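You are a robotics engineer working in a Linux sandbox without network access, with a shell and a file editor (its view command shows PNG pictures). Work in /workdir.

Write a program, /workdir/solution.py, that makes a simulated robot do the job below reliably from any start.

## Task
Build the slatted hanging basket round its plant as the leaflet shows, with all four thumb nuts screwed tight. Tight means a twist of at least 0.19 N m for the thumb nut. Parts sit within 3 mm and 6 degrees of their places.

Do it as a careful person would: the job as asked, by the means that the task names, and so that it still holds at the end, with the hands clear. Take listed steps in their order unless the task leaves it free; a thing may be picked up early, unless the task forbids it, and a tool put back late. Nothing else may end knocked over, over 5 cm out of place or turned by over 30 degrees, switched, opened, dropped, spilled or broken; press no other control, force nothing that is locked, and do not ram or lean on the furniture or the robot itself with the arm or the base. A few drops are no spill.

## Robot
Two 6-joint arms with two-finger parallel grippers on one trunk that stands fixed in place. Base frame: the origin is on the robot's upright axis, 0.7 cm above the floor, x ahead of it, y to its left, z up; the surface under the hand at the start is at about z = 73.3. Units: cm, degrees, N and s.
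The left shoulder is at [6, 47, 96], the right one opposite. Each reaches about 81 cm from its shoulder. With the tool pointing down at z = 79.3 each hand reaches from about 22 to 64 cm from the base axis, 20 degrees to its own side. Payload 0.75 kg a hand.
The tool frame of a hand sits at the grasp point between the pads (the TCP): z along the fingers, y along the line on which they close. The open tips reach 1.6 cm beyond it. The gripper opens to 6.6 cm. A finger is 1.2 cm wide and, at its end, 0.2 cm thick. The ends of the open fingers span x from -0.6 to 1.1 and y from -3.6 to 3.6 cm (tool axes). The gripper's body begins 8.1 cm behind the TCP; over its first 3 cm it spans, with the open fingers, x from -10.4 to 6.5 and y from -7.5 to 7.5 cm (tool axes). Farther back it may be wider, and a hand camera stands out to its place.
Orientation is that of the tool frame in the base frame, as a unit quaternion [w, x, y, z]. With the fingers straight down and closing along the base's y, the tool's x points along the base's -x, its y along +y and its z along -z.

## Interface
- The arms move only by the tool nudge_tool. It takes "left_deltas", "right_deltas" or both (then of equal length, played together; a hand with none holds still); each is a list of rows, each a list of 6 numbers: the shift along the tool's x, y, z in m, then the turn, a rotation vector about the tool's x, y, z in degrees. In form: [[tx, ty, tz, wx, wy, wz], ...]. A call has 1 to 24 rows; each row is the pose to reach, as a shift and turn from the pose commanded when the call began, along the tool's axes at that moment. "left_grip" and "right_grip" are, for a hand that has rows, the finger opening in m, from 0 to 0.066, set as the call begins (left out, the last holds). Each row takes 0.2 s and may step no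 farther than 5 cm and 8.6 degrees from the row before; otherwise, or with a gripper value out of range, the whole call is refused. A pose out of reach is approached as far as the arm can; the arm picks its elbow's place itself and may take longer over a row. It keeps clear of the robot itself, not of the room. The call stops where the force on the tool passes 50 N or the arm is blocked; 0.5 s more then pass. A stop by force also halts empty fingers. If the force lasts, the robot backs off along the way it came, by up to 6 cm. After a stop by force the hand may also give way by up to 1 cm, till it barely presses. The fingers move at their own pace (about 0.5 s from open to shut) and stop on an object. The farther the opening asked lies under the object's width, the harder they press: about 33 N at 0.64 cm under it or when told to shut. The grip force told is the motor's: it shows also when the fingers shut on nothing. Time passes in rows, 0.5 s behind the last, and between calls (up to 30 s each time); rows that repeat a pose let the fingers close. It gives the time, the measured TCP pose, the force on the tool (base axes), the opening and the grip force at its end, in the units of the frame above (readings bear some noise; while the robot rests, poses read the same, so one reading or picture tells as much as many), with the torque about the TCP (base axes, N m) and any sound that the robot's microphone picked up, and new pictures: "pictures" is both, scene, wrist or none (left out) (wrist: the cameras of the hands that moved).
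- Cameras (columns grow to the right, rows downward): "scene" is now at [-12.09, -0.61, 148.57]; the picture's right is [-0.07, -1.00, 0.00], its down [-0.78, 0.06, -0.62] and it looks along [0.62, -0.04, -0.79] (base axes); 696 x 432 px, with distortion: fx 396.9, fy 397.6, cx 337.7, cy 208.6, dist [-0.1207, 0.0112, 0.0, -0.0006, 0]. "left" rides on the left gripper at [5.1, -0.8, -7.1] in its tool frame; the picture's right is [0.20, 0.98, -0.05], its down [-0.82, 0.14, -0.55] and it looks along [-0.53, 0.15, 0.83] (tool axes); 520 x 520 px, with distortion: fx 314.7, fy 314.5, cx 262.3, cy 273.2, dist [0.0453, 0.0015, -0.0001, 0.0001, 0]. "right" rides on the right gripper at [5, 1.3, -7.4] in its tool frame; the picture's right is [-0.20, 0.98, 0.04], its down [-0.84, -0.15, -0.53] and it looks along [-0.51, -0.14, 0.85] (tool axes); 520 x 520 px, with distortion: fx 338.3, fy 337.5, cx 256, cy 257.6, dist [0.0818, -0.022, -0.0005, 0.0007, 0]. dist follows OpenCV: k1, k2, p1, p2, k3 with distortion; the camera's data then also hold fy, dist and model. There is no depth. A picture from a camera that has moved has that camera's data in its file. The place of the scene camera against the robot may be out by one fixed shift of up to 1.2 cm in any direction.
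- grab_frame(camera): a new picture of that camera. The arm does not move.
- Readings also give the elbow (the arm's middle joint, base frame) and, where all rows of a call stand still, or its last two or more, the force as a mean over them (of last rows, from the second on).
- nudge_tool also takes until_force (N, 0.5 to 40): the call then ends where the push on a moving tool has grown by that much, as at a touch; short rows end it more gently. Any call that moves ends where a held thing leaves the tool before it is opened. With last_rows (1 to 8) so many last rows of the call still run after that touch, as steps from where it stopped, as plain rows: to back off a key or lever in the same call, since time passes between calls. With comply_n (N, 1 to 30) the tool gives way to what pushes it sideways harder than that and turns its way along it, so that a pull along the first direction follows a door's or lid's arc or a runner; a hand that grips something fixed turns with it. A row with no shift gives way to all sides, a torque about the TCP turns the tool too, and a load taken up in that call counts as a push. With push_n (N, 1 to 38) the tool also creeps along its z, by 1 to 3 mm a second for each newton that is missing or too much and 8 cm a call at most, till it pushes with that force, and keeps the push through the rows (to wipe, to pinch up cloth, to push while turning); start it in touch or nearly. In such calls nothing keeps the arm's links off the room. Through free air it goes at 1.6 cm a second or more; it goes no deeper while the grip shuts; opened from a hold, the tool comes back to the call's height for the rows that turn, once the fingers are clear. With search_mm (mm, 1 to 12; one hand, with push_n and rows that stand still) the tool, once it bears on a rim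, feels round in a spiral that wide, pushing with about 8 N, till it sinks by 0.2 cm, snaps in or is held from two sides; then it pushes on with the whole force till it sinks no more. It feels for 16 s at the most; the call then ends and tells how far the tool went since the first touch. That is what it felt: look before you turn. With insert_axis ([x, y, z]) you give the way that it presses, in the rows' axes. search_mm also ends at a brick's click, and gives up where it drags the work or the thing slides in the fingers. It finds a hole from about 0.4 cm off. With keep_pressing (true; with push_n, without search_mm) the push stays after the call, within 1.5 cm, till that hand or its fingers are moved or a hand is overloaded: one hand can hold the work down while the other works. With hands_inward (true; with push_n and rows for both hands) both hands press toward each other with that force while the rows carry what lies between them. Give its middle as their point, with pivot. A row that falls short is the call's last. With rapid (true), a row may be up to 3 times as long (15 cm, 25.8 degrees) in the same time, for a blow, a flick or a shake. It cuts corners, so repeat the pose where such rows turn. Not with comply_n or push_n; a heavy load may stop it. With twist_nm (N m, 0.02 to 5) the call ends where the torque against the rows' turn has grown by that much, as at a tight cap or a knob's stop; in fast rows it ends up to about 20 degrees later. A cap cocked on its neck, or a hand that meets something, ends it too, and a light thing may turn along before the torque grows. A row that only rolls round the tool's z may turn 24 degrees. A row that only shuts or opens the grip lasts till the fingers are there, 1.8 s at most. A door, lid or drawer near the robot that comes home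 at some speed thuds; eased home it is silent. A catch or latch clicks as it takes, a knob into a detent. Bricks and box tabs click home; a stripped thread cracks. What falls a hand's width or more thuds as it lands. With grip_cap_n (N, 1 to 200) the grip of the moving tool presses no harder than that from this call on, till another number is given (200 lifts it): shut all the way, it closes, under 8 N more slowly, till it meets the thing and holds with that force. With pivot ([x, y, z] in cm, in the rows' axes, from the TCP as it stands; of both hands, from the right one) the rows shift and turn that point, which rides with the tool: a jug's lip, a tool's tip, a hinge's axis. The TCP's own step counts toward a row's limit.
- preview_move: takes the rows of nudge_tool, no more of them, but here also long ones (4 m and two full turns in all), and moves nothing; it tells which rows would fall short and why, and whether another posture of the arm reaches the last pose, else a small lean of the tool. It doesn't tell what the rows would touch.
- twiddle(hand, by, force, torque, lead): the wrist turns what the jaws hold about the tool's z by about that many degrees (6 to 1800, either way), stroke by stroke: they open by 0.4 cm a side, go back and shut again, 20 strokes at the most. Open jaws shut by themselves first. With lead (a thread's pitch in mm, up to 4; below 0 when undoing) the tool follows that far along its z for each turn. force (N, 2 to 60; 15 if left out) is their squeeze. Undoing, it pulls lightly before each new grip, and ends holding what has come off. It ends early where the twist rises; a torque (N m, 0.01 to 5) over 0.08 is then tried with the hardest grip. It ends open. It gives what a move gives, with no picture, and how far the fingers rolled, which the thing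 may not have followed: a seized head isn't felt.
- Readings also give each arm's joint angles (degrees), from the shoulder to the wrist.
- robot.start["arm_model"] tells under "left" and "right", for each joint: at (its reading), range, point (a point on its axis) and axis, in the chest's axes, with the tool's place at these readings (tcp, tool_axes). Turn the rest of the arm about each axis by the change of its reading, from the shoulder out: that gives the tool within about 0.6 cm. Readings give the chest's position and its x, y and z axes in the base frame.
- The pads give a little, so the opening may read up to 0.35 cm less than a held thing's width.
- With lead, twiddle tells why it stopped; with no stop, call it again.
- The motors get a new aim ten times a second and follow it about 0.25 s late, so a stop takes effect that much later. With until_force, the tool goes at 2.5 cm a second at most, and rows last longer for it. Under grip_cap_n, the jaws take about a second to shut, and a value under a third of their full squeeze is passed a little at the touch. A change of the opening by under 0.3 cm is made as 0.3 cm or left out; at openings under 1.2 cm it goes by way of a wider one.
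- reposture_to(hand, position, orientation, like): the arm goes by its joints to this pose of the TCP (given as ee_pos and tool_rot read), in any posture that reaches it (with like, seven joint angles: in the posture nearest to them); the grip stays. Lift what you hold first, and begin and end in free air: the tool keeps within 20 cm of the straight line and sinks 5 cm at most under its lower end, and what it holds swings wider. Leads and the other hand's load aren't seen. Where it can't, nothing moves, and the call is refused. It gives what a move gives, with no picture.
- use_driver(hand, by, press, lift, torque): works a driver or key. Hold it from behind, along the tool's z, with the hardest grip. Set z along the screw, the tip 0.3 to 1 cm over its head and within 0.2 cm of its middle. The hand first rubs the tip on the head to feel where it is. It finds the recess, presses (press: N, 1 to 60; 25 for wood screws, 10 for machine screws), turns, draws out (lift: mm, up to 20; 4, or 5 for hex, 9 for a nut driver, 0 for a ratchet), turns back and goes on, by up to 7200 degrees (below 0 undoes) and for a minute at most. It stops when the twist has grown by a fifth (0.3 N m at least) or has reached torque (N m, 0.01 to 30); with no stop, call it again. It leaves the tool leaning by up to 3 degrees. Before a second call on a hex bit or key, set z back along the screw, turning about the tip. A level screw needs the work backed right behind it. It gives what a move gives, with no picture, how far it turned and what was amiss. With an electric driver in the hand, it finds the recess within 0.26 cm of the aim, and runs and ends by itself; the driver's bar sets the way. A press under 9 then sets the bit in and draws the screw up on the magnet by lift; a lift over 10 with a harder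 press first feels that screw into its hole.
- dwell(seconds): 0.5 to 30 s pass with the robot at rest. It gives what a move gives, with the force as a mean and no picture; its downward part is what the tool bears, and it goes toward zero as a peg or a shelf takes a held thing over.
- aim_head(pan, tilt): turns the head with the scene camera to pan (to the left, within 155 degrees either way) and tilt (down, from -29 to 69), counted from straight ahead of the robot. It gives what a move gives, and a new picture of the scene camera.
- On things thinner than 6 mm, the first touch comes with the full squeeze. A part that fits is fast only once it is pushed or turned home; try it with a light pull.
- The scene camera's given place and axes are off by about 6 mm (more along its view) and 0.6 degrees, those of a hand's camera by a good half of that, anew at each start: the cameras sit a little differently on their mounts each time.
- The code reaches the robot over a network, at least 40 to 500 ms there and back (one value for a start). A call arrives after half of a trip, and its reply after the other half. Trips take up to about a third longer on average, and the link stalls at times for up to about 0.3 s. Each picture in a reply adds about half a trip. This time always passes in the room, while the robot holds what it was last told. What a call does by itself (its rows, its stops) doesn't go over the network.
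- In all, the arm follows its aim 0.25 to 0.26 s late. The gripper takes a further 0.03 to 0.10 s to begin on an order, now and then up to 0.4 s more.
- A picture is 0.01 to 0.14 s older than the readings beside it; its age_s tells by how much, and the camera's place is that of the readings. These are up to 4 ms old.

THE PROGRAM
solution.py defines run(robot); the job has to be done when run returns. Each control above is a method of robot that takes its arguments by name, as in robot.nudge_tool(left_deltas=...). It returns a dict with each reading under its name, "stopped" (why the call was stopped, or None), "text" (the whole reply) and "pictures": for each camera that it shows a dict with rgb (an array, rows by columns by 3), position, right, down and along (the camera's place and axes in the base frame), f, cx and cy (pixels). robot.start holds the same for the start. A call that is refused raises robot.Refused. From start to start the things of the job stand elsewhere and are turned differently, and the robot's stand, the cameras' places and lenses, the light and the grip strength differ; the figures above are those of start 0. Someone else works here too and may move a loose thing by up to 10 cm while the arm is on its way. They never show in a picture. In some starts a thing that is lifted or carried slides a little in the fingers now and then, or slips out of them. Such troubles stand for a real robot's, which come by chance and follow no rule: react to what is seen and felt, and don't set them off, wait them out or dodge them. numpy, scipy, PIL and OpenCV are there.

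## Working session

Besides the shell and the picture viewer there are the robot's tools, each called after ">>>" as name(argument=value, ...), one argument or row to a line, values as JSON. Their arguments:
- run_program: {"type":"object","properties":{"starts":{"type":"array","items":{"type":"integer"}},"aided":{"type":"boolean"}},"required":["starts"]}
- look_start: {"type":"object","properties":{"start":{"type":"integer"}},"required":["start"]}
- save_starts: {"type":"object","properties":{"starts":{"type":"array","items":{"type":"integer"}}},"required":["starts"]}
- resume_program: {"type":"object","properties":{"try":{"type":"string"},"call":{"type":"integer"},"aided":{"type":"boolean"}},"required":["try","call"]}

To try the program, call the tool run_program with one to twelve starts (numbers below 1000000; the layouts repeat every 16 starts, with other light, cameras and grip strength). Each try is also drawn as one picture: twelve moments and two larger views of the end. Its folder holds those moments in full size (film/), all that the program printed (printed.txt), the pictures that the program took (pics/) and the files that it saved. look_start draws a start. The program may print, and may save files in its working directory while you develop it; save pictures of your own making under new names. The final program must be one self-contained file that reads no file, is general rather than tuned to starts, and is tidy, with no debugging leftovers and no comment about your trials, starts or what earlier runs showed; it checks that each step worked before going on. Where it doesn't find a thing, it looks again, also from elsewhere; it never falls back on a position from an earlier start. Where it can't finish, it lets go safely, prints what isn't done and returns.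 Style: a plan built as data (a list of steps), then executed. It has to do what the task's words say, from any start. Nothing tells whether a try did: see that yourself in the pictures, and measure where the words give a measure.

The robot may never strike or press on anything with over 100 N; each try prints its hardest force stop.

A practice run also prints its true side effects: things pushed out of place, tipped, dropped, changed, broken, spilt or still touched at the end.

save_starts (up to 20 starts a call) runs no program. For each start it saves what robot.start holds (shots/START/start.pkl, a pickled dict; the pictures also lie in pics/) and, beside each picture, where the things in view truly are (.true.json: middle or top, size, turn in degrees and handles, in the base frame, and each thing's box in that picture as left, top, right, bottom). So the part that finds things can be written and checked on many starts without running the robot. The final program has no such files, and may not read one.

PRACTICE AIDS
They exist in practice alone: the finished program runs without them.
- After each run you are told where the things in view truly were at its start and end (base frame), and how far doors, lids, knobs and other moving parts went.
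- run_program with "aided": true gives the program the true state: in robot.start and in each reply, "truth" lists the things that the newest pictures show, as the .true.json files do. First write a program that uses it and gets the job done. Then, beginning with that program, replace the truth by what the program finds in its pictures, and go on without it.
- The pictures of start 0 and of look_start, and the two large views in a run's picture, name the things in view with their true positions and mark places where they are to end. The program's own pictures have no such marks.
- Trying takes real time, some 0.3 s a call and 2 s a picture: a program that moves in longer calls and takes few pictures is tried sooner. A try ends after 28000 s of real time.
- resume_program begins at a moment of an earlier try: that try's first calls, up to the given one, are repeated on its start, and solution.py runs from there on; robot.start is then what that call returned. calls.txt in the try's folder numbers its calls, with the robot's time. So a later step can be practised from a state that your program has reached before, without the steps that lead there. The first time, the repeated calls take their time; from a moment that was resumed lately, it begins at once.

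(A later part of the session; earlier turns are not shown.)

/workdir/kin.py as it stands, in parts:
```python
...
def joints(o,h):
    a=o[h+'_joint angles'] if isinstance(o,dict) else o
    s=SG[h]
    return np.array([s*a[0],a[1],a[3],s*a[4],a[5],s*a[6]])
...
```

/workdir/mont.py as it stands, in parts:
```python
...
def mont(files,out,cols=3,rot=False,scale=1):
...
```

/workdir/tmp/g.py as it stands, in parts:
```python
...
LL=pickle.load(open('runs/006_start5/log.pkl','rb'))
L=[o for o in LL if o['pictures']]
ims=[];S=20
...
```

View /workdir/tmp/m.jpg

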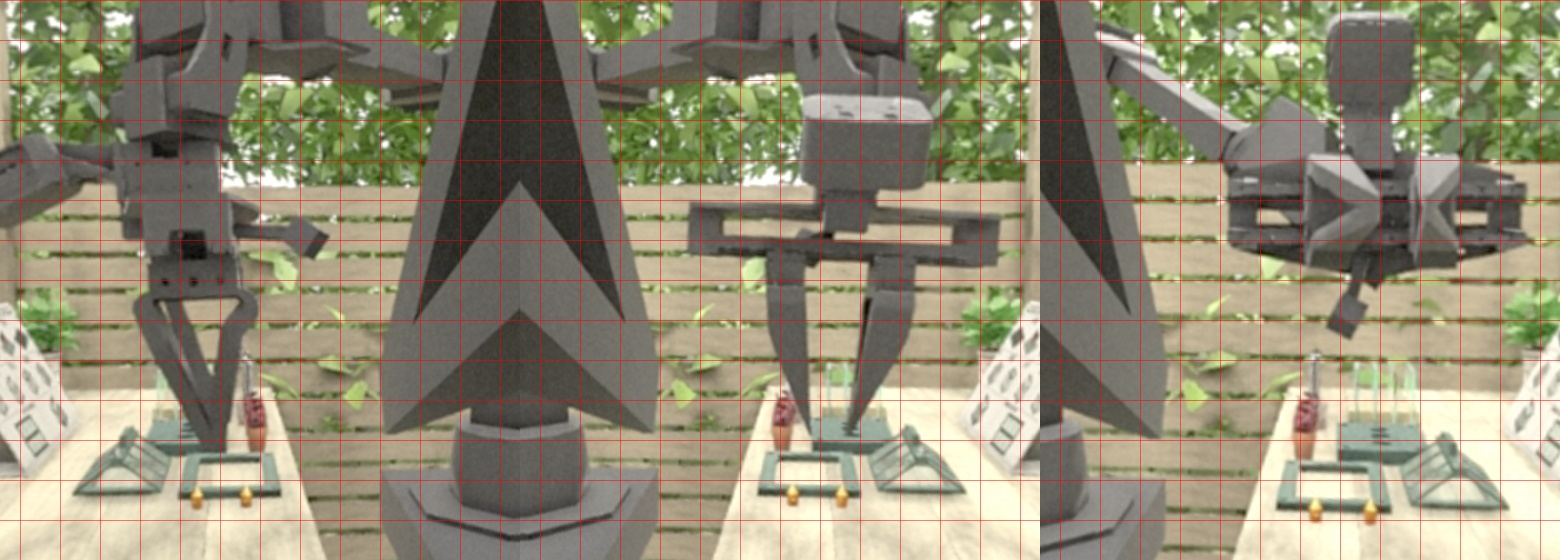

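```bash
cd /workdir; df -h /workdir | tail -1; mkdir -p src; cat > src/00_head.py <<'EOF'
"""Build the slatted hanging basket round its plant.

Lengths are in cm, angles in degrees, all places in the robot's base frame.
"""
import itertools
from dataclasses import dataclass, field, replace

import cv2
import numpy as np
from scipy import ndimage
from scipy.optimize import least_squares
from scipy.sparse import coo_matrix
from scipy.sparse.csgraph import connected_components
from scipy.spatial.transform import Rotation


class Setback(Exception):
    """An attempt went wrong in a way that another attempt may put right."""


EOF
cat > src/10_geometry.py <<'EOF'
# ---------------------------------------------------------------- geometry

UP = np.array([0.0, 0.0, 1.0])


def rot_x(angle):
    c, s = np.cos(np.radians(angle)), np.sin(np.radians(angle))
    return np.array([[1, 0, 0], [0, c, -s], [0, s, c]])


def rot_y(angle):
    c, s = np.cos(np.radians(angle)), np.sin(np.radians(angle))
    return np.array([[c, 0, s], [0, 1, 0], [-s, 0, c]])


def rot_z(angle):
    c, s = np.cos(np.radians(angle)), np.sin(np.radians(angle))
    return np.array([[c, -s, 0], [s, c, 0], [0, 0, 1]])


def from_rotvec(vector):
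    return cv2.Rodrigues(np.radians(np.asarray(vector, float)))[0]


def to_rotvec(matrix):
    return Rotation.from_matrix(matrix).as_rotvec(degrees=True)


def norm(vectors):
    return np.linalg.norm(vectors, axis=-1)


def unit(vectors):
    return vectors / norm(vectors)[..., None]


def heading(vector):
    return float(np.degrees(np.arctan2(vector[1], vector[0])))


def wrap(angle, period=360.0):
    return (angle + period / 2) % period - period / 2


def circle(radius, z=0.0, count=24):
    angles = (np.arange(count) + 0.5) * 2 * np.pi / count
    return np.c_[radius * np.cos(angles), radius * np.sin(angles), np.full(count, z)]


class Pose:
    """A rigid frame: its origin p and the matrix R whose columns are its axes."""

    def __init__(self, p=(0, 0, 0), R=np.eye(3)):
        self.p, self.R = np.array(p, float), np.array(R, float)

    def __matmul__(self, other):
        return Pose(self.p + self.R @ other.p, self.R @ other.R)

    def __call__(self, points):
        return np.asarray(points, float) @ self.R.T + self.p

    @property
    def inverse(self):
        return Pose(-self.p @ self.R, self.R.T)

    @property
    def yaw(self):
        return heading(self.R[:, 0])

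    def shifted(self, shift):
        return Pose(self.p + shift, self.R)

    def raised(self, height):
        return self.shifted(UP * height)

    def nudged(self, change):
        """The pose after a shift and a turn (six numbers) along its own axes."""
        return self @ Pose(change[:3], from_rotvec(change[3:6]))

    def towards(self, other, share):
        turn = to_rotvec(self.R.T @ other.R) * share
        return Pose(self.p + (other.p - self.p) * share, self.R @ from_rotvec(turn))


FINGERS_DOWN = np.diag([-1.0, 1.0, -1.0])


# ---------------------------------------------------------------- pictures

class View:
    """A picture with its lens and the pose of the camera that took it."""

    def __init__(self, picture, arm=None):
        self.rgb = np.ascontiguousarray(picture["rgb"], np.uint8)
        self.f = float(picture["f"])
        self.matrix = np.array([[self.f, 0, picture["cx"]],
                                [0, picture.get("fy", self.f), picture["cy"]], [0, 0, 1]])
        self.dist = np.array(picture.get("dist", np.zeros(5)), float)
        axes = np.array([picture["right"], picture["down"], picture["along"]], float).T
        self.pose = Pose(picture["position"], Rotation.from_matrix(axes).as_matrix())
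        self.clear = np.ones(self.rgb.shape[:2], bool)
        if arm is not None:
            self.side, self.motors, self.gap = arm.side, arm.motors.copy(), arm.gap
            self.attach(arm)

    def attach(self, arm):
        """Take the camera's pose from the arm's calibration and blank out the fingers."""
        self.tool = arm.pose_at(self.motors)
        self.pose = self.tool @ arm.mount
        hidden = np.zeros(self.rgb.shape[:2], np.uint8)
        for side in (-1, 1):
            hidden |= self.silhouette(self.tool(finger_points(self.gap, side)))
        margin = 13 if arm.calibrated else 61
        self.clear = cv2.dilate(hidden, np.ones((margin, margin), np.uint8)) == 0

    def project(self, points):
        local = (np.asarray(points, float) - self.pose.p) @ self.pose.R
        x, y = np.moveaxis(local[..., :2] / np.maximum(local[..., 2:], 0.3), -1, 0)
        k1, k2, p1, p2, k3 = self.dist
        r2 = np.minimum(x * x + y * y, 3.0)
        radial = 1 + r2 * (k1 + r2 * (k2 + r2 * k3))
        u = x * radial + 2 * p1 * x * y + p2 * (r2 + 2 * x * x)
        v = y * radial + 2 * p2 * x * y + p1 * (r2 + 2 * y * y)
        return np.stack([u, v], -1) * self.matrix.diagonal()[:2] + self.matrix[:2, 2]

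    def local_rays(self, pixels):
        pixels = np.asarray(pixels, float)
        flat = cv2.undistortPointsIter(pixels.reshape(-1, 1, 2), self.matrix, self.dist, None, None,
                                       (cv2.TERM_CRITERIA_COUNT, 20, 0)).reshape(-1, 2)
        return unit(np.c_[flat, np.ones(len(flat))]).reshape(*pixels.shape[:-1], 3)

    def on_plane(self, pixels, point, normal=UP):
        """Where the rays of these pixels meet a plane."""
        rays = self.local_rays(pixels) @ self.pose.R.T
        return self.pose.p + rays * (((point - self.pose.p) @ normal) / (rays @ normal))[..., None]

    def shows(self, pixels, border=2):
        """Which pixels lie inside the picture and beside the fingers."""
        rows, cols = self.clear.shape
        u, v = np.moveaxis(np.round(pixels).astype(int), -1, 0)
        inside = (u >= border) & (u < cols - border) & (v >= border) & (v < rows - border)
        return inside & self.clear[v.clip(0, rows - 1), u.clip(0, cols - 1)]

    def silhouette(self, points):
        """Mask of the convex body spanned by these points."""
        mask = np.zeros(self.rgb.shape[:2], np.uint8)
        points = points[(points - self.pose.p) @ self.pose.R[:, 2] > 0.3]
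        if len(points) > 2:
            pixels = np.round(self.project(points)).clip(-20000, 20000).astype(np.int32)
            cv2.fillConvexPoly(mask, cv2.convexHull(pixels), 1)
        return mask


def sample(image, pixels):
    """Interpolated values of an image on a two-dimensional array of pixel places."""
    return cv2.remap(image, np.asarray(pixels, np.float32), None, cv2.INTER_LINEAR,
                     borderMode=cv2.BORDER_REPLICATE)


EOF
cat > src/20_arm.py <<'EOF'
# ---------------------------------------------------------------- arms

FINGERTIP = 1.6           # how far the tips reach beyond the grasp point
WIDE_OPEN = 6.6
WRIST_TO_TOOL = np.array([[0.0, 0, 1], [0, 1, 0], [-1, 0, 0]])
MOTOR_LOW = np.array([-100.0, -60, 21, -150, 14, -168])
MOTOR_HIGH = np.array([100.0, 67.5, 165, 150, 122, 168])
# A finger's cross-sections, from the tip back: z, lowest x, highest x, thickness.
FINGER = np.array([[1.6, -0.6, 0.7, 0.2], [-1.4, -1.5, 1.6, 1.3],
                   [-4.8, -2.6, 2.6, 2.0], [-7.8, -2.3, 2.3, 2.2]])


def finger_points(gap, side):
    """Points on the surface of one finger, in the tool frame."""
    z = np.linspace(FINGER[-1, 0], FINGER[0, 0], 15)
    low, high, thick = (np.interp(z, FINGER[::-1, 0], FINGER[::-1, k]) for k in (1, 2, 3))
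    return np.vstack([np.c_[low + (high - low) * across, side * (gap / 2 + thick * out), z]
                      for across in (0, 0.25, 0.5, 0.75, 1) for out in (0, 1)])


def box_points(xs, ys, zs, step=0.9):
    spans = [np.linspace(a, b, int(np.ceil((b - a) / step)) + 1) for a, b in (xs, ys, zs)]
    grid = np.stack(np.meshgrid(*spans, indexing="ij"), -1)
    shell = np.ones(grid.shape[:3], bool)
    shell[1:-1, 1:-1, 1:-1] = False
    return grid[shell]


class Arm:
    """One arm: its kinematics, its calibration and its moves, which make up for joint friction."""

    def __init__(self, robot, side):
        self.robot, self.side = robot, side
        self.inward = 1 if side == "right" else -1
        model = robot.start["arm_model"][side]
        points = np.array(model["point"]) + robot.start["chest position"]
        self.shoulder = points[1]
        start = self._angles(model["at"])
        self.upper = (points[3] - points[1]) @ rot_z(start[0]) @ rot_y(start[1]) * [1, 0, 1]
        self.fore = norm(points[5] - points[3])
        self.hand = norm(np.subtract(model["tcp"], model["point"][5]))
        self.offsets = np.zeros(6)
        self.calibrated = False
        # Where a motor comes to rest against its aim after moving down (row 0) or up (row 1).
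        self.lag = np.array([[0.15, 1.15, 0.6, 0.3, 0.3, 0.15], [-0.15, -0.7, -0.45, -0.2, -0.2, -0.15]])
        self.sense = np.zeros(6)
        self.read(robot.start)
        self.aim = self.motors.copy()
        self.mount = self.pose.inverse @ View(robot.start["pictures"][side]).pose
        self.body = np.vstack([box_points((-1.9, 1.9), (-7.5, 7.5), (-10.2, -7.8)),
                               box_points((-3, 3), (-3.5, 3.5), (-17, -9), 1.5),
                               box_points((-10.4, -3), (-2.2, 2.2), (-14, -10), 1.2),
                               box_points((-3, 1.4), (-1, 1), (-2, 0.4)) + self.mount.p])

    def _angles(self, reading):
        return np.delete(reading, 2) * [self.inward, 1, 1, self.inward, 1, self.inward]

    def forward(self, joints):
        upper = rot_z(joints[0]) @ rot_y(joints[1])
        fore = upper @ rot_y(joints[2] - 90)
        hand = fore @ rot_x(joints[3]) @ rot_y(joints[4]) @ rot_x(joints[5])
        tip = self.shoulder + upper @ self.upper + fore[:, 0] * self.fore + hand[:, 0] * self.hand
        return Pose(tip, hand @ WRIST_TO_TOOL)

    def pose_at(self, motors):
        return self.forward(motors + self.offsets)

    @property
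    def pose(self):
        return self.pose_at(self.motors)

    def solve(self, pose, margin=0.0):
        """The motor angles that put the tool at this pose, or None if it is out of reach."""
        wrist = pose.p - pose.R[:, 2] * self.hand - self.shoulder
        span, upper = norm(wrist), norm(self.upper)
        bend = (span ** 2 - upper ** 2 - self.fore ** 2) / (2 * upper * self.fore)
        if abs(bend) >= 1:
            return None
        crook = np.arctan2(self.upper[0], self.upper[2])
        rise = np.arccos((span ** 2 + upper ** 2 - self.fore ** 2) / (2 * span * upper))
        base = np.degrees([np.arctan2(wrist[1], wrist[0]),
                           np.arctan2(norm(wrist[:2]), wrist[2]) - rise - crook, np.arccos(bend) + crook])
        m = (rot_z(base[0]) @ rot_y(base[1] + base[2] - 90)).T @ pose.R @ WRIST_TO_TOOL.T
        hand = np.degrees([np.arctan2(m[1, 0], -m[2, 0]), np.arccos(np.clip(m[0, 0], -1, 1)),
                           np.arctan2(m[0, 1], m[0, 2])])
        motors = np.r_[base, hand] - self.offsets
        if np.any(motors < MOTOR_LOW + margin) or np.any(motors > MOTOR_HIGH - margin):
            return None
        return motors

    def reach_to(self, point):
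        return norm(np.asarray(point)[..., :2] - self.shoulder[:2])

    def outline(self, gap):
        """Points on the whole gripper, in the tool frame."""
        return np.vstack([finger_points(gap, -1), finger_points(gap, 1), self.body])

    def jacobian(self, motors, point=(0, 0, 0)):
        """Shift of a point of the tool frame for one degree of each motor."""
        here = self.forward(motors)(point)
        return np.array([self.forward(motors + step)(point) - here for step in np.eye(6) * 0.01]).T * 100

    def read(self, reply):
        """Take over a reply's readings; the tool's place refines the rounded joint angles."""
        rough = self._angles(reply[f"{self.side}_joint angles"])
        slope = self.jacobian(rough)
        miss = reply[f"{self.side}_ee_pos"] - self.forward(rough).p
        self.motors = rough + slope.T @ np.linalg.solve(slope @ slope.T + 0.15 * np.eye(3), miss)
        self.gap = reply[f"{self.side}_finger_gap"]
        self.force = np.array(reply[f"{self.side}_force"])
        self.torque = np.array(reply[f"{self.side}_ft_torque"])

    def send(self, aims, grip=None, look=False, **options):
        """Play a list of motor aims as rows. Returns the hand camera's view if one is asked for."""
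        aims = list(aims)
        while aims:
            batch, aims = aims[:20], aims[20:]
            origin = self.forward(self.aim).inverse
            steps = [origin @ self.forward(aim) for aim in batch]
            call = {f"{self.side}_deltas": [np.r_[s.p / 100, to_rotvec(s.R)].tolist() for s in steps]}
            if grip is not None:
                call[f"{self.side}_grip"] = float(np.clip(grip, 0, WIDE_OPEN)) / 100
            if look and not aims:
                call["pictures"] = "wrist"
            reply = self.robot.nudge_tool(**call, **options)
            self.read(reply)
            self.aim = batch[-1].copy()
            if reply["stopped"]:
                self.aim, self.sense = self.motors.copy(), np.zeros(6)
                raise Setback(f"the {self.side} arm was stopped: {reply['stopped']}")
        return View(reply["pictures"][self.side], self) if look else None

    def _lead(self, sense):
        """How far each aim must lie ahead for a motor that moves in this sense (0: rests)."""
        return -(self.lag[0] * (1 - sense) + self.lag[1] * (1 + sense)) / 2

    def follow(self, path, hold=0, learn=True, **options):
        """Move along a list of motor angles, one to a row."""
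        path = np.array([self.motors, *path])
        travel = np.abs(np.diff(path, axis=0)).sum(0)
        aims = []
        for before, after in zip(path, path[1:]):
            self.sense = np.sign(after - before) * (travel > 0.03)
            aims += self._between(aims[-1] if aims else self.aim, after + self._lead(self.sense), 4.8, 8.4)
        view = self.send(aims + aims[-1:] * hold, **options)
        if learn:
            last_run = (path[-1] - np.where(self.sense > 0, path.min(0), path.max(0))) * self.sense
            moved = np.abs(self.motors - path[0]) > 0.05
            for joint in np.flatnonzero((last_run > 0.03) & (self.sense != 0)):
                miss = np.clip(self.motors[joint] - path[-1, joint], -0.6, 0.6)
                self.lag[int(self.sense[joint] > 0), joint] += (0.35 if moved[joint] else 0.6) * miss
        return view

    def _between(self, start, end, shift, turn):
        """Motor angles from start (left out) to end in steps of at most this shift and turn."""
        count = 1
        while True:
            path = [start + (end - start) * k / count for k in range(count + 1)]
            poses = [self.forward(motors) for motors in path]
            worst = max(max(norm(b.p - a.p) / shift, norm(to_rotvec(a.R.T @ b.R)) / turn)
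                        for a, b in zip(poses, poses[1:]))
            worst = max(worst, np.abs(end - start).max() / count / 12)
            if worst <= 1:
                return path[1:]
            count = max(count + 1, int(count * worst))

    def reach(self, pose):
        motors = self.solve(pose)
        if motors is None:
            raise Setback(f"a pose is out of the {self.side} arm's reach")
        return motors

    def line(self, start, end, step):
        """Motor angles along a straight line of the tool."""
        count = max(1, int(np.ceil(max(norm(end.p - start.p) / step, norm(to_rotvec(start.R.T @ end.R)) / 7))))
        return [self.reach(start.towards(end, (k + 1) / count)) for k in range(count)]

    def slide(self, *poses, step=2.5, **options):
        """Move the tool in straight lines through these poses."""
        path = []
        for start, end in zip((self.pose, *poses), poses):
            path += self.line(start, end, step)
        return self.follow(path, **options)

    def swing(self, pose, **options):
        """Move to a pose by the joints' shortest way."""
        return self.follow(self._between(self.motors, self.reach(pose), 3.8, 7.5), **options)

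    def settle(self, pose, tolerance, points=((0, 0, 0),), slack=0.15, tries=10):
        """Correct until these tool points lie within tolerance sideways, and within slack in height."""
        wanted = self.reach(pose)
        weights = np.tile([1 / tolerance, 1 / tolerance, 1 / slack], len(points))
        slope = np.vstack([self.jacobian(wanted + self.offsets, point) for point in points]) * weights[:, None]
        for attempt in range(tries + 1):
            miss = pose(points) - self.pose(points)
            error = wanted - self.motors
            if norm(miss[:, :2]).max() < tolerance and np.abs(miss[:, 2]).max() < slack and np.abs(error).max() < 1.2:
                return True
            if attempt < tries:
                self.follow([self.motors + self._fewest_motors(slope, miss.ravel() * weights, error)], hold=1)
        return False

    @staticmethod
    def _fewest_motors(slope, miss, error):
        """The correction with the least expected miss: each motor that moves adds its own scatter."""
        scatter = np.array([0.07, 0.1, 0.1, 0.16, 0.16, 0.12])
        slope, miss = np.vstack([slope, np.eye(6) / 0.9]), np.r_[miss, error / 0.9]
        best, least = error, np.inf
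        for used in itertools.product((False, True), repeat=6):
            used = np.array(used)
            if used.any():
                step = np.zeros(6)
                step[used] = np.linalg.lstsq(slope[:, used], miss, rcond=None)[0]
                likely = np.sign(step) * np.maximum(np.abs(step), 1.5 * scatter)
                cost = np.sum((slope @ likely - miss) ** 2) + np.sum((slope * scatter * used) ** 2)
                if cost < least:
                    best, least = step, cost
        return best

    def rest(self, rows=1, **options):
        """Hold still, to work the fingers or to take a picture."""
        return self.send([self.aim] * rows, **options)

    def look(self):
        return self.rest(look=True)

    def above(self, bearing, radius, height, yaw=0.0, pitch=0.0, roll=0.0):
        """A pose with the fingers about downward, given round the shoulder; angles count inward."""
        facing = rot_z(self.inward * bearing)
        turn = rot_z(self.inward * yaw) @ rot_y(-pitch) @ rot_x(self.inward * roll)
        return Pose(self.shoulder * [1, 1, 0] + facing @ [radius, 0, height], facing @ turn @ FINGERS_DOWN)


EOF
cat > src/30_calib.py <<'EOF'
# ---------------------------------------------------------------- calibration

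# Views round each shoulder: bearing, radius, height, yaw, pitch, roll.
CALIBRATION_VIEWS = [
    (50, 36, 103, -35, 0, 0), (45, 44, 101, -75, 5, 12), (30, 45, 102, -10, 10, -20),
    (35, 42, 100, 35, -12, 0), (40, 28, 106, 0, -10, 18), (20, 30, 101, 10, 8, -18),
    (10, 42, 104, 65, 0, 12), (5, 40, 100, 15, -18, 0), (15, 40, 102, -55, -5, -12),
    (0, 27, 104, -15, -5, 18), (-20, 36, 101, 50, 0, -15), (-20, 28, 103, 0, -10, 0)]


def feature_tracks(views):
    """Features seen in several views: for each sighting its view, its track and its ray."""
    sift = cv2.SIFT_create(1400, contrastThreshold=0.01, enable_precise_upscale=True)
    rays, codes = [], []
    for view in views:
        grey = cv2.cvtColor(view.rgb, cv2.COLOR_RGB2GRAY)
        spots, code = sift.detectAndCompute(grey, view.clear.astype(np.uint8))
        rays.append(view.local_rays([spot.pt for spot in spots]))
        codes.append(np.sqrt(code / code.sum(1, keepdims=True)))
    first = np.cumsum([0] + [len(r) for r in rays])
    links = []
    for i, j in itertools.combinations(range(len(views)), 2):
        alike = codes[i] @ codes[j].T
        own = np.arange(len(alike))
        match, best = alike.argmax(1), alike.max(1)
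        mutual = best >= alike.max(0)[match]
        alike[own, match] = 0
        a = own[mutual & (1 - best < 0.6 * (1 - alike.max(1)))]
        if len(a) < 14:
            continue
        flat = [r[:, :2] / r[:, 2:] for r in (rays[i][a], rays[j][match[a]])]
        agree = cv2.findEssentialMat(*flat, np.eye(3), cv2.RANSAC, 0.99, 1.2 / views[i].f, 150)[1]
        if agree is not None and agree.sum() >= 12:
            a = a[agree.ravel() > 0]
            links.append(np.c_[first[i] + a, first[j] + match[a]])
    if not links:
        raise Setback("the hand cameras' pictures have nothing in common")
    links = np.vstack(links)
    graph = coo_matrix((np.ones(len(links)), links.T), shape=(first[-1], first[-1]))
    track = connected_components(graph, directed=False)[1]
    seen_in = np.repeat(np.arange(len(views)), np.diff(first))
    sightings = np.bincount(track)
    distinct = np.bincount(np.unique(np.c_[track, seen_in], axis=0)[:, 0])
    keep = ((sightings >= 2) & (sightings == distinct))[track]
    return seen_in[keep], np.unique(track[keep], return_inverse=True)[1], np.vstack(rays)[keep]


def calibrate(arms, views):
    """Find the joints' zero errors and the hand cameras' seats. Returns the table's height."""
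    seen_in, track, rays = feature_tracks(views)
    gather = coo_matrix((np.ones(len(track)), (track, np.arange(len(track))))).tocsr()
    spread = np.tile([0.5, 0.6, 0.8, 3, 3, 3, 0.3, 0.3, 0.3, 0.25, 0.25, 0.25], len(arms))

    def triangulate(errors, weights):
        errors = dict(zip(arms, errors.reshape(-1, 12)))
        poses = [arms[v.side].forward(v.motors + errors[v.side][:6]) @ arms[v.side].mount.nudged(errors[v.side][6:])
                 for v in views]
        origins = np.array([pose.p for pose in poses])[seen_in]
        along = np.einsum("nij,nj->ni", np.array([pose.R for pose in poses])[seen_in], rays)
        across = (np.eye(3) * 1.000001 - along[:, :, None] * along[:, None]) * weights[:, None, None] ** 2
        points = np.linalg.solve((gather @ across.reshape(-1, 9)).reshape(-1, 3, 3),
                                 (gather @ np.einsum("nij,nj->ni", across, origins))[..., None])[..., 0]
        sight = points[track] - origins
        return points, (unit(sight) - along) * views[0].f, norm(sight)

    errors, trust, distance = np.zeros(len(spread)), np.ones(len(track)), np.full(len(track), 40.0)
    for blur in (30, 15, 8, 4, 2, 1, 1, 0.6, 0.6, 0.6, 0.6, 0.6):
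        points, miss, distance = triangulate(errors, trust / distance)
        trust = (distance > 12) / (1 + (norm(miss) / blur / 2) ** 2) + 1e-4
        sound = (gather @ (trust > 0.6) >= 3) & (np.abs(points[:, 2] - 74) < 4) & (np.abs(points[:, 1]) < 75)
        heights = points[sound, 2]
        if len(heights) < 15:
            raise Setback("too little of the table was recognised")
        table = heights[np.exp(-((heights[:, None] - heights) / 0.2) ** 2).sum(1).argmax()]
        level = sound * (blur <= 1) * 3 / (1 + ((points[:, 2] - table) / 0.2) ** 2) + 1e-9

        def residuals(trial):
            places, off, _ = triangulate(trial, trust / distance)
            uneven = places[:, 2] - np.average(places[:, 2], weights=level ** 2)
            return np.r_[(off * trust[:, None]).ravel(), uneven * level, trial / spread]

        now = residuals(errors)
        slope = np.array([residuals(errors + step) - now for step in np.eye(len(errors)) * 1e-3]).T * 1e3
        errors -= np.linalg.solve(slope.T @ slope, slope.T @ now)
    table = np.average(triangulate(errors, trust / distance)[0][:, 2], weights=level ** 2)
    for arm, own in zip(arms.values(), errors.reshape(-1, 12)):
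        arm.offsets, arm.mount, arm.calibrated = own[:6], arm.mount.nudged(own[6:]), True
    for view in views:
        view.attach(arms[view.side])
    return float(table)


EOF
cat > build.sh <<'EOF'
#!/bin/bash
cd /workdir; cat src/*.py > core.py
EOF
chmod +x build.sh; ./build.sh
cat > dev.py <<'EOF'
"""development helpers: recorder"""
import pickle, numpy as np, time, cv2
np.set_printoptions(precision=2,suppress=True,linewidth=200)
class Rec:
    def __init__(s,robot,path='rec.pkl'):
        s.r=robot;s.start=robot.start;s.Refused=robot.Refused;s.f=open(path,'wb');s.n=0;s.last=robot.start
        s.put('start',{},robot.start)
    def put(s,name,k,o):
        o=dict(o);o['pictures']={c:{a:b for a,b in p.items() if a!='rgb'} for c,p in o.get('pictures',{}).items()}
        pickle.dump((name,k,o),s.f);s.f.flush()
    def __getstate__(s): return {}
    def __setstate__(s,d): pass
    def __getattr__(s,name):
        if name.startswith('_') or name=='r': raise AttributeError(name)
        def call(**k):
            o=getattr(s.r,name)(**k);s.n+=1;s.last=o;s.put(name,k,o);return o
        return call
def load(run):
    import glob,os
    out=[];f=open(run+'/rec.pkl','rb')
    while True:
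        try: out.append(pickle.load(f))
        except Exception: break
    files={c:sorted(glob.glob(f'{run}/pics/*_{c}.png'),key=lambda x:int(os.path.basename(x).split('_')[0])) for c in('left','right','scene')}
    for n,k,o in out:
        for c,p in o['pictures'].items(): p['file']=files[c].pop(0) if files[c] else None
    return out
def withrgb(o):
    o=dict(o);o['pictures']={c:dict(p,rgb=cv2.imread(p['file'])[:,:,::-1].copy()) for c,p in o['pictures'].items()};return o
class End(BaseException): pass
class Replay:
    class Refused(Exception): pass
    def __init__(s,run,stop=None):
        s.L=load(run);s.start=withrgb(s.L[0][2]);s.n=0;s.stop=stop or len(s.L)-1;s.last=s.start
    def __getstate__(s): return {}
    def __setstate__(s,d): pass
    def __getattr__(s,name):
        if name.startswith('_') or name=='L': raise AttributeError(name)
        def call(**k):
            s.n+=1
            if s.n>s.stop: raise End('end')
            n,k0,o=s.L[s.n]
            if n!=name or set(k)!=set(k0): raise End(f'diverged at {s.n}: {n} {list(k0)} vs {name} {list(k)}')
            s.last=withrgb(o);return s.last
        return call
EOF
cat > solution.py <<'EOF'
import sys; sys.path.insert(0,'/workdir')
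from core import *
from dev import *
def run(robot):
    robot=Rec(robot)
    arms={s:Arm(robot,s) for s in('left','right')}
    for a in arms.values():
        a.slide(Pose([*a.pose.p[:2],max(a.pose.p[2],103)],a.pose.R))
        a.swing(a.above(-20,24,104))
    robot.aim_head(pan=-10,tilt=52)
    views=[]
    for a in arms.values():
        for v in CALIBRATION_VIEWS: views.append(a.swing(a.above(*v),hold=2,look=True))
    t=time.time();z=calibrate(arms,views)
    T=robot.start['truth']
    print('table',z,min(x['foot_top_z'][0] for x in T[2:]),time.time()-t)
    for a in arms.values(): print(a.offsets,a.mount.p,a.lag)
    b=np.array(T[0]['centre']);top=T[0]['foot_top_z'][1];s=T[0]['size'][0]/13.9
    a=min(arms.values(),key=lambda a:a.reach_to(b));out={'basket':[],'plant':[]}
    face=heading(b-a.shoulder);yaw=face+wrap(T[0]['yaw']-face,90)
    pl=np.array(T[1]['centre'])
    for k in (0,-90,90):
        F=Pose([*b[:2],top],rot_z(yaw+k))
        for x,y,h in ([-4,0,14],[-4*s,5.8*s,8],[-4*s,-5.8*s,8],[-4*s,-3,8]):
            P=F@Pose([x,y,h],FINGERS_DOWN)
            if a.solve(P) is not None: out['basket'].append(a.swing(P,hold=2,look=True))
    for k in (-60,0,60):
        P=Pose([*pl[:2],z],rot_z(heading(pl-a.shoulder)+k))@Pose([-8,0,23],FINGERS_DOWN)
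        if a.solve(P) is not None: out['plant'].append(a.swing(P,hold=2,look=True))
    rng=np.random.default_rng(0)
    P0=a.above(25,42,98)
    a.swing(P0)
    for k in range(12):
        P=P0.nudged(np.r_[rng.uniform(-3,3,2),0,0,0,rng.uniform(-20,20)]);n=robot.n
        a.slide(P,hold=1);e0=a.pose.p-P.p
        ok=a.settle(P,.04,[[2,0,1],[-10,0,1]]);n=robot.n-n;e1=a.pose.p-P.p
        a.slide(a.pose.raised(-.8),step=.3,hold=1);e2=a.pose.p-P.raised(-.8).p
        a.rest(3);e3=a.pose.p-P.raised(-.8).p
        print(ok,n,e0,e1,e2,e3)
    print(a.lag)
    pickle.dump((arms,z,out,T),open('out.pkl','wb'))
EOF
python3 -c "
from core import *; import geo
class R: start=geo.start(0)
for s in ('left','right'):
  a=Arm(R,s);print(a.upper,a.fore,a.hand,a.shoulder,len(a.body))
  for v in CALIBRATION_VIEWS: print(a.solve(a.above(*v)).round(0),a.above(*v).p.round(0))
" | head -14
```

```text
/dev/vda        252G  1.6G   80G   2% /
[ 5.9472111   0.         30.00268121] 30.01069809251361 19.971234313381835 [ 5.97 47.   96.  ] 680
[-50.   0.  95.   0.  84. -35.] [ 29.  19. 103.]
[-46.   8.  91.   2.  69. -76.] [ 37.  16. 101.]
[-40.  15.  80.  22.  83. -24.] [ 45.  25. 102.]
[-38.  19.  76.   6.  95.  32.] [ 40.  23. 100.]
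[-29.  -8. 101. -16.  99.   9.] [ 27.  29. 106.]
[-32. -16. 118.  19.  71.  -9.] [ 34.  37. 101.]
[ -8.  20.  67.  -5. 104.  67.] [ 47.  40. 104.]
[ -7.  21.  75.   4. 102.  13.] [ 46.  44. 100.]
[-16.  17.  76.   3. 100. -56.] [ 45.  37. 102.]
[ 13. -15. 112. -18.  88.  -1.] [ 33.  47. 104.]
[ 14.  -6. 108.  12.  68.  41.] [ 40.  59. 101.]
[ 20.  -8. 105.   0.  93.   0.] [ 32.  57. 103.]
[ 5.95769404 -0.         30.00414274] 29.99874330701205 19.971594828656023 [  5.97 -47.    96.  ] 680
```

>>> run_program(
  starts=[0,1,5],
  aided=true,
)

```text
start 0: the program ran to its end; ended at 262 s after 151 calls; force stops 0; side effects: none; picture: runs/007_start0/film.png
truly, at the start (base frame, cm): slatted basket floor middle [48.2, 10.2, 79.8], turned -89.0 degrees; potted calibrachoa middle [33.5, 14.4, 81.3], turned 159.0 degrees; brown slat middle [39.0, 26.7, 74.0], turned -9.0 degrees; brown slat middle [58.1, -8.2, 74.0], turned -104.0 degrees; brown slat middle [37.6, -19.4, 74.0], turned 33.0 degrees; brown slat middle [32.4, -12.4, 74.0], turned -172.0 degrees; white slat middle [37.7, 41.1, 74.0], turned -3.0 degrees; white slat middle [41.2, -6.8, 74.0], turned 175.0 degrees; white slat middle [56.0, 37.8, 74.0], turned -13.0 degrees; white slat middle [42.5, 58.4, 74.0], turned 103.0 degrees; brown slat middle [53.7, 55.0, 74.0], turned -21.0 degrees; brown slat middle [36.9, 31.9, 74.0], turned -6.0 degrees; brown slat middle [32.8, -39.2, 74.0], turned -176.0 degrees; brown slat middle [51.6, -29.1, 74.0], turned 17.0 degrees; hanger strap middle [52.8, 28.6, 75.5], turned -95.0 degrees; hanger strap middle [64.5, 8.1, 75.5], turned 32.0 degrees
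truly, at the end (base frame, cm): slatted basket floor middle [48.2, 10.2, 79.8], turned -89.0 degrees; potted calibrachoa middle [33.5, 14.4, 81.3], turned 159.0 degrees; brown slat middle [39.0, 26.7, 74.0], turned -9.0 degrees; brown slat middle [58.1, -8.2, 74.0], turned -104.0 degrees; brown slat middle [37.6, -19.4, 74.0], turned 33.0 degrees; brown slat middle [32.4, -12.4, 74.0], turned -172.0 degrees; white slat middle [37.7, 41.1, 74.0], turned -3.0 degrees; white slat middle [41.2, -6.8, 74.0], turned 175.0 degrees; white slat middle [56.0, 37.8, 74.0], turned -13.0 degrees; white slat middle [42.5, 58.4, 74.0], turned 103.0 degrees; brown slat middle [53.7, 55.0, 74.0], turned -21.0 degrees; brown slat middle [36.9, 31.9, 74.0], turned -6.0 degrees; brown slat middle [32.8, -39.2, 74.0], turned -176.0 degrees; brown slat middle [51.6, -29.1, 74.0], turned 17.0 degrees; hanger strap middle [52.8, 28.6, 75.5], turned -95.0 degrees; hanger strap middle [64.5, 8.1, 75.5], turned 32.0 degrees
table 73.19986118158936 73.3 9.575621366500854
[-1.26  0.28 -0.14  3.65 -0.8   1.88] [ 4.84 -1.01 -6.45] [[ 0.17  1.22  0.6  -0.53  0.05  0.67]
 [ 0.47 -0.69 -0.03 -0.73 -0.38  0.45]]
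[ 1.02  0.39 -0.38 -2.87 -0.41 -0.1 ] [ 5.22  0.91 -7.34] [[-0.35  1.16  0.9   0.83 -0.   -0.38]
 [-0.23 -0.75 -0.31  0.59 -0.49 -0.54]]
False 11 [ 0.08  0.08 -0.1 ] [ 0.07 -0.01  0.15] [ 0.06 -0.1   0.27] [ 0.06 -0.1   0.12]
True 2 [ 0.07 -0.15  0.04] [-0.01 -0.02  0.03] [-0.11  0.    0.18] [-0.11  0.    0.18]
True 3 [ 0.03 -0.02  0.02] [-0.   -0.02 -0.1 ] [ 0.07  0.04 -0.01] [ 0.07  0.04 -0.02]
True 7 [0.19 0.08 0.12] [ 0.01 -0.01  0.  ] [-0.09 -0.   -0.06] [-0.09 -0.   -0.06]
True 5 [-0.09 -0.01  0.  ] [-0.03  0.01  0.06] [-0.12  0.02 -0.  ] [-0.12  0.02 -0.  ]
True 10 [-0.15  0.05  0.01] [0.01 0.02 0.05] [ 0.04 -0.   -0.08] [ 0.04 -0.   -0.08]
False 11 [ 0.03  0.18 -0.07] [0.11 0.01 0.13] [ 0.23 -0.08  0.15] [ 0.24 -0.08  0.14]
True 2 [ 0.03 -0.    0.01] [ 0.03 -0.    0.01] [-0.   -0.05  0.  ] [-0.   -0.05  0.  ]
True 4 [-0.01 -0.13 -0.17] [ 0.01  0.02 -0.  ] [ 0.09 -0.03  0.11] [ 0.09 -0.03  0.11]
True 10 [-0.14 -0.04  0.06] [ 0.   -0.   -0.02] [-0.15  0.03 -0.27] [-0.15  0.03 -0.27]
False 11 [-0.11 -0.07  0.09] [ 0.01 -0.05 -0.03] [ 0.13 -0.14 -0.07] [ 0.12 -0.14 -0.08]
True 8 [ 0.04 -0.08  0.18] [-0.01 -0.02 -0.1 ] [ 0.02 -0.11 -0.08] [ 0.02 -0.12 -0.08]
[[ 0.27  1.34  0.61 -0.17  0.22  0.37]
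 [-0.12 -0.85 -0.31 -0.46 -0.21 -0.06]]

start 1: the program ran to its end; ended at 258 s after 167 calls; force stops 0; side effects: none; picture: runs/007_start1/film.png
truly, at the start (base frame, cm): slatted basket floor middle [44.0, -17.3, 81.4], turned -96.0 degrees; potted calibrachoa middle [43.4, -4.3, 83.0], turned 127.0 degrees; brown slat middle [53.7, 10.1, 74.7], turned -63.0 degrees; brown slat middle [33.6, -29.4, 74.7], turned 10.0 degrees; brown slat middle [32.9, 8.8, 74.7], turned 12.0 degrees; brown slat middle [35.5, 3.6, 74.7], turned -160.0 degrees; white slat middle [37.9, -40.2, 74.7], turned -169.0 degrees; white slat middle [34.6, -36.1, 74.7], turned 5.0 degrees; white slat middle [31.7, 14.2, 74.7], turned 6.0 degrees; white slat middle [40.9, -48.1, 74.7], turned -16.0 degrees; brown slat middle [43.5, 31.3, 74.7], turned 39.0 degrees; brown slat middle [36.6, -54.4, 74.7], turned -10.0 degrees; brown slat middle [31.3, 31.1, 74.7], turned 94.0 degrees; brown slat middle [41.7, -67.9, 74.7], turned -168.0 degrees; hanger strap middle [60.4, -19.4, 76.4], turned -91.0 degrees; hanger strap middle [56.4, -37.4, 76.4], turned -57.0 degrees
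truly, at the end (base frame, cm): slatted basket floor middle [44.0, -17.3, 81.4], turned -96.0 degrees; potted calibrachoa middle [43.4, -4.3, 83.0], turned 127.0 degrees; brown slat middle [53.7, 10.1, 74.7], turned -63.0 degrees; brown slat middle [33.6, -29.4, 74.7], turned 10.0 degrees; brown slat middle [32.9, 8.8, 74.7], turned 12.0 degrees; brown slat middle [35.5, 3.6, 74.7], turned -160.0 degrees; white slat middle [37.9, -40.2, 74.7], turned -169.0 degrees; white slat middle [34.6, -36.1, 74.7], turned 5.0 degrees; white slat middle [31.7, 14.2, 74.7], turned 6.0 degrees; white slat middle [40.9, -48.1, 74.7], turned -16.0 degrees; brown slat middle [43.5, 31.3, 74.7], turned 39.0 degrees; brown slat middle [36.6, -54.4, 74.7], turned -10.0 degrees; brown slat middle [31.3, 31.1, 74.7], turned 94.0 degrees; brown slat middle [41.7, -67.9, 74.7], turned -168.0 degrees; hanger strap middle [60.4, -19.4, 76.4], turned -91.0 degrees; hanger strap middle [56.4, -37.4, 76.4], turned -57.0 degrees
table 73.60573664725922 73.8 9.072044849395752
[-0.14  0.66 -0.51  0.72  0.55 -2.94] [ 4.97 -2.07 -6.7 ] [[ 0.22  1.    0.84 -0.46  0.31  0.56]
 [ 0.36 -0.64 -0.32 -0.65 -0.42  0.18]]
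[-0.33 -0.05  0.42  0.86 -0.42  2.06] [ 5.44  1.48 -7.36] [[-0.6   1.12  0.61  1.06  0.13 -0.42]
 [-0.64 -0.3   0.12  0.69 -0.24 -0.92]]
False 11 [0.02 0.03 0.13] [ 0.01 -0.03 -0.02] [ 0.   -0.01  0.03] [ 0.   -0.01  0.03]
True 7 [ 0.06 -0.13 -0.07] [-0.03 -0.03 -0.05] [-0.03 -0.02  0.06] [-0.04 -0.02  0.03]
True 10 [ 0.1  -0.21  0.06] [-0.02 -0.03 -0.01] [ 0.03 -0.02 -0.02] [ 0.03 -0.02 -0.02]
False 11 [-0.08  0.08  0.14] [-0.05  0.03 -0.01] [-0.03  0.04  0.  ] [-0.03  0.04  0.  ]
False 11 [ 0.1  -0.03 -0.08] [ 0.04  0.04 -0.04] [ 0.01  0.08 -0.12] [ 0.01  0.08 -0.12]
False 11 [-0.1   0.18 -0.18] [-0.01 -0.04  0.01] [-0.01 -0.07  0.09] [-0.01 -0.07  0.09]
True 3 [-0.1   0.09 -0.04] [0.02 0.   0.03] [-0.01  0.01 -0.03] [-0.01  0.01 -0.03]
False 11 [-0.02  0.05  0.06] [ 0.06 -0.01 -0.04] [ 0.04 -0.02 -0.17] [ 0.03 -0.02 -0.2 ]
False 11 [-0.05  0.13  0.12] [-0.04 -0.04  0.03] [-0.01  0.01 -0.11] [-0.01  0.01 -0.11]
True 6 [-0.12 -0.07 -0.08] [-0.   -0.01 -0.04] [-0.05 -0.01 -0.06] [-0.05 -0.01 -0.06]
True 1 [ 0.02 -0.   -0.01] [ 0.02 -0.   -0.01] [-0.   -0.02 -0.03] [-0.   -0.02 -0.03]
True 4 [-0.01 -0.07 -0.07] [-0.    0.01  0.01] [ 0.03 -0.   -0.1 ] [ 0.03 -0.   -0.11]
[[-0.12  1.34  0.64  0.85  0.24 -0.07]
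 [-0.51 -0.47 -0.3   0.7  -0.25 -0.6 ]]

start 5: the program ran to its end; ended at 249 s after 144 calls; force stops 0; side effects: none; picture: runs/007_start5/film.png
truly, at the start (base frame, cm): slatted basket floor middle [40.8, -22.9, 80.3], turned -87.0 degrees; potted calibrachoa middle [28.2, -18.9, 81.7], turned -79.0 degrees; brown slat middle [36.3, -51.3, 74.1], turned -173.0 degrees; brown slat middle [56.5, -21.2, 74.1], turned -101.0 degrees; brown slat middle [35.0, 5.7, 74.1], turned 4.0 degrees; brown slat middle [32.4, -38.4, 74.1], turned 25.0 degrees; white slat middle [33.5, 1.2, 74.1], turned 175.0 degrees; white slat middle [29.3, -70.5, 74.1], turned -171.0 degrees; white slat middle [47.6, 22.6, 74.1], turned 174.0 degrees; white slat middle [38.3, -60.3, 74.1], turned 16.0 degrees; brown slat middle [36.1, 11.8, 74.1], turned -7.0 degrees; brown slat middle [34.2, -45.3, 74.1], turned -166.0 degrees; brown slat middle [43.6, 15.3, 74.1], turned 164.0 degrees; brown slat middle [33.9, -5.5, 74.1], turned 180.0 degrees; hanger strap middle [52.7, 2.7, 75.7], turned 93.0 degrees; hanger strap middle [55.3, -45.1, 75.7], turned -56.0 degrees
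truly, at the end (base frame, cm): slatted basket floor middle [40.8, -22.9, 80.3], turned -87.0 degrees; potted calibrachoa middle [28.2, -18.9, 81.7], turned -79.0 degrees; brown slat middle [36.3, -51.3, 74.1], turned -173.0 degrees; brown slat middle [56.5, -21.2, 74.1], turned -101.0 degrees; brown slat middle [35.0, 5.7, 74.1], turned 4.0 degrees; brown slat middle [32.4, -38.4, 74.1], turned 25.0 degrees; white slat middle [33.5, 1.2, 74.1], turned 175.0 degrees; white slat middle [29.3, -70.5, 74.1], turned -171.0 degrees; white slat middle [47.6, 22.6, 74.1], turned 174.0 degrees; white slat middle [38.3, -60.3, 74.1], turned 16.0 degrees; brown slat middle [36.1, 11.8, 74.1], turned -7.0 degrees; brown slat middle [34.2, -45.3, 74.1], turned -166.0 degrees; brown slat middle [43.6, 15.3, 74.1], turned 164.0 degrees; brown slat middle [33.9, -5.5, 74.1], turned 180.0 degrees; hanger strap middle [52.7, 2.7, 75.7], turned 93.0 degrees; hanger strap middle [55.3, -45.1, 75.7], turned -56.0 degrees
table 73.6674668586935 73.3 9.650334358215332
[ 0.99 -0.47  0.05 -2.73  0.77  0.84] [ 4.56 -1.53 -7.26] [[ 0.21  1.13  0.67 -0.64  0.16  0.67]
 [ 0.34 -0.43 -0.24 -0.82 -0.47  0.32]]
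[ 1.32  0.07 -0.5  -4.33  1.53  1.52] [ 4.67  2.08 -7.54] [[-0.43  0.97  0.62  0.63  0.26 -0.45]
 [-0.23 -0.48 -0.34  0.55 -0.26 -0.63]]
True 7 [-0.12  0.05 -0.29] [ 0.03 -0.    0.04] [ 0.02  0.02 -0.01] [ 0.02  0.02 -0.01]
True 6 [ 0.13  0.07 -0.12] [-0.01  0.03 -0.07] [-0.14 -0.02 -0.14] [-0.14 -0.02 -0.14]
True 2 [-0.08 -0.07  0.04] [ 0.01  0.02 -0.06] [ 0.03  0.01 -0.17] [ 0.03  0.01 -0.17]
True 4 [ 0.06 -0.08  0.33] [ 0.01 -0.03 -0.03] [-0.03 -0.03 -0.  ] [-0.03 -0.03 -0.  ]
False 11 [ 0.04 -0.02 -0.26] [0.02 0.02 0.04] [0.03 0.01 0.1 ] [0.03 0.01 0.1 ]
True 6 [ 0.13 -0.12 -0.14] [-0.01 -0.02 -0.07] [ 0.09  0.02 -0.1 ] [ 0.09  0.02 -0.1 ]
True 8 [ 0.06 -0.11  0.03] [0.04 0.02 0.08] [0.01 0.01 0.01] [ 0.01  0.01 -0.  ]
False 11 [0.08 0.02 0.16] [-0.   -0.07  0.01] [-0.05 -0.06  0.03] [-0.05 -0.06  0.03]
True 7 [-0.06 -0.01  0.11] [ 0.01 -0.02  0.11] [-0.07 -0.03 -0.1 ] [-0.07 -0.03 -0.12]
True 4 [-0.02 -0.04  0.12] [ 0.02 -0.01 -0.04] [ 0.08 -0.01 -0.09] [ 0.08 -0.01 -0.09]
True 3 [-0.06 -0.01 -0.07] [ 0.02 -0.03 -0.01] [ 0.05 -0.02 -0.04] [ 0.05 -0.02 -0.04]
True 5 [ 0.   -0.14  0.09] [ 0.03 -0.    0.01] [-0.07 -0.02 -0.06] [-0.07 -0.02 -0.06]
[[-0.05  1.21  0.32  0.33  0.37 -0.22]
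 [-0.28 -0.6  -0.47  0.23 -0.17 -0.55]]
```

```bash
cd /workdir; python3 -c "
import pickle;from mont import *; from core import *; import dev
ims=[]
for s in (1,5):
    arms,z,out,T=pickle.load(open(f'runs/007_start{s}/out.pkl','rb'));print(len(out['basket']))
    ims+=[v.rgb[:,:,::-1].copy() for v in (out['basket'][0],out['basket'][1],out['plant'][1])]
mont(ims,'tmp/m.jpg',3,True,1)
"
```

```text
12
12
```

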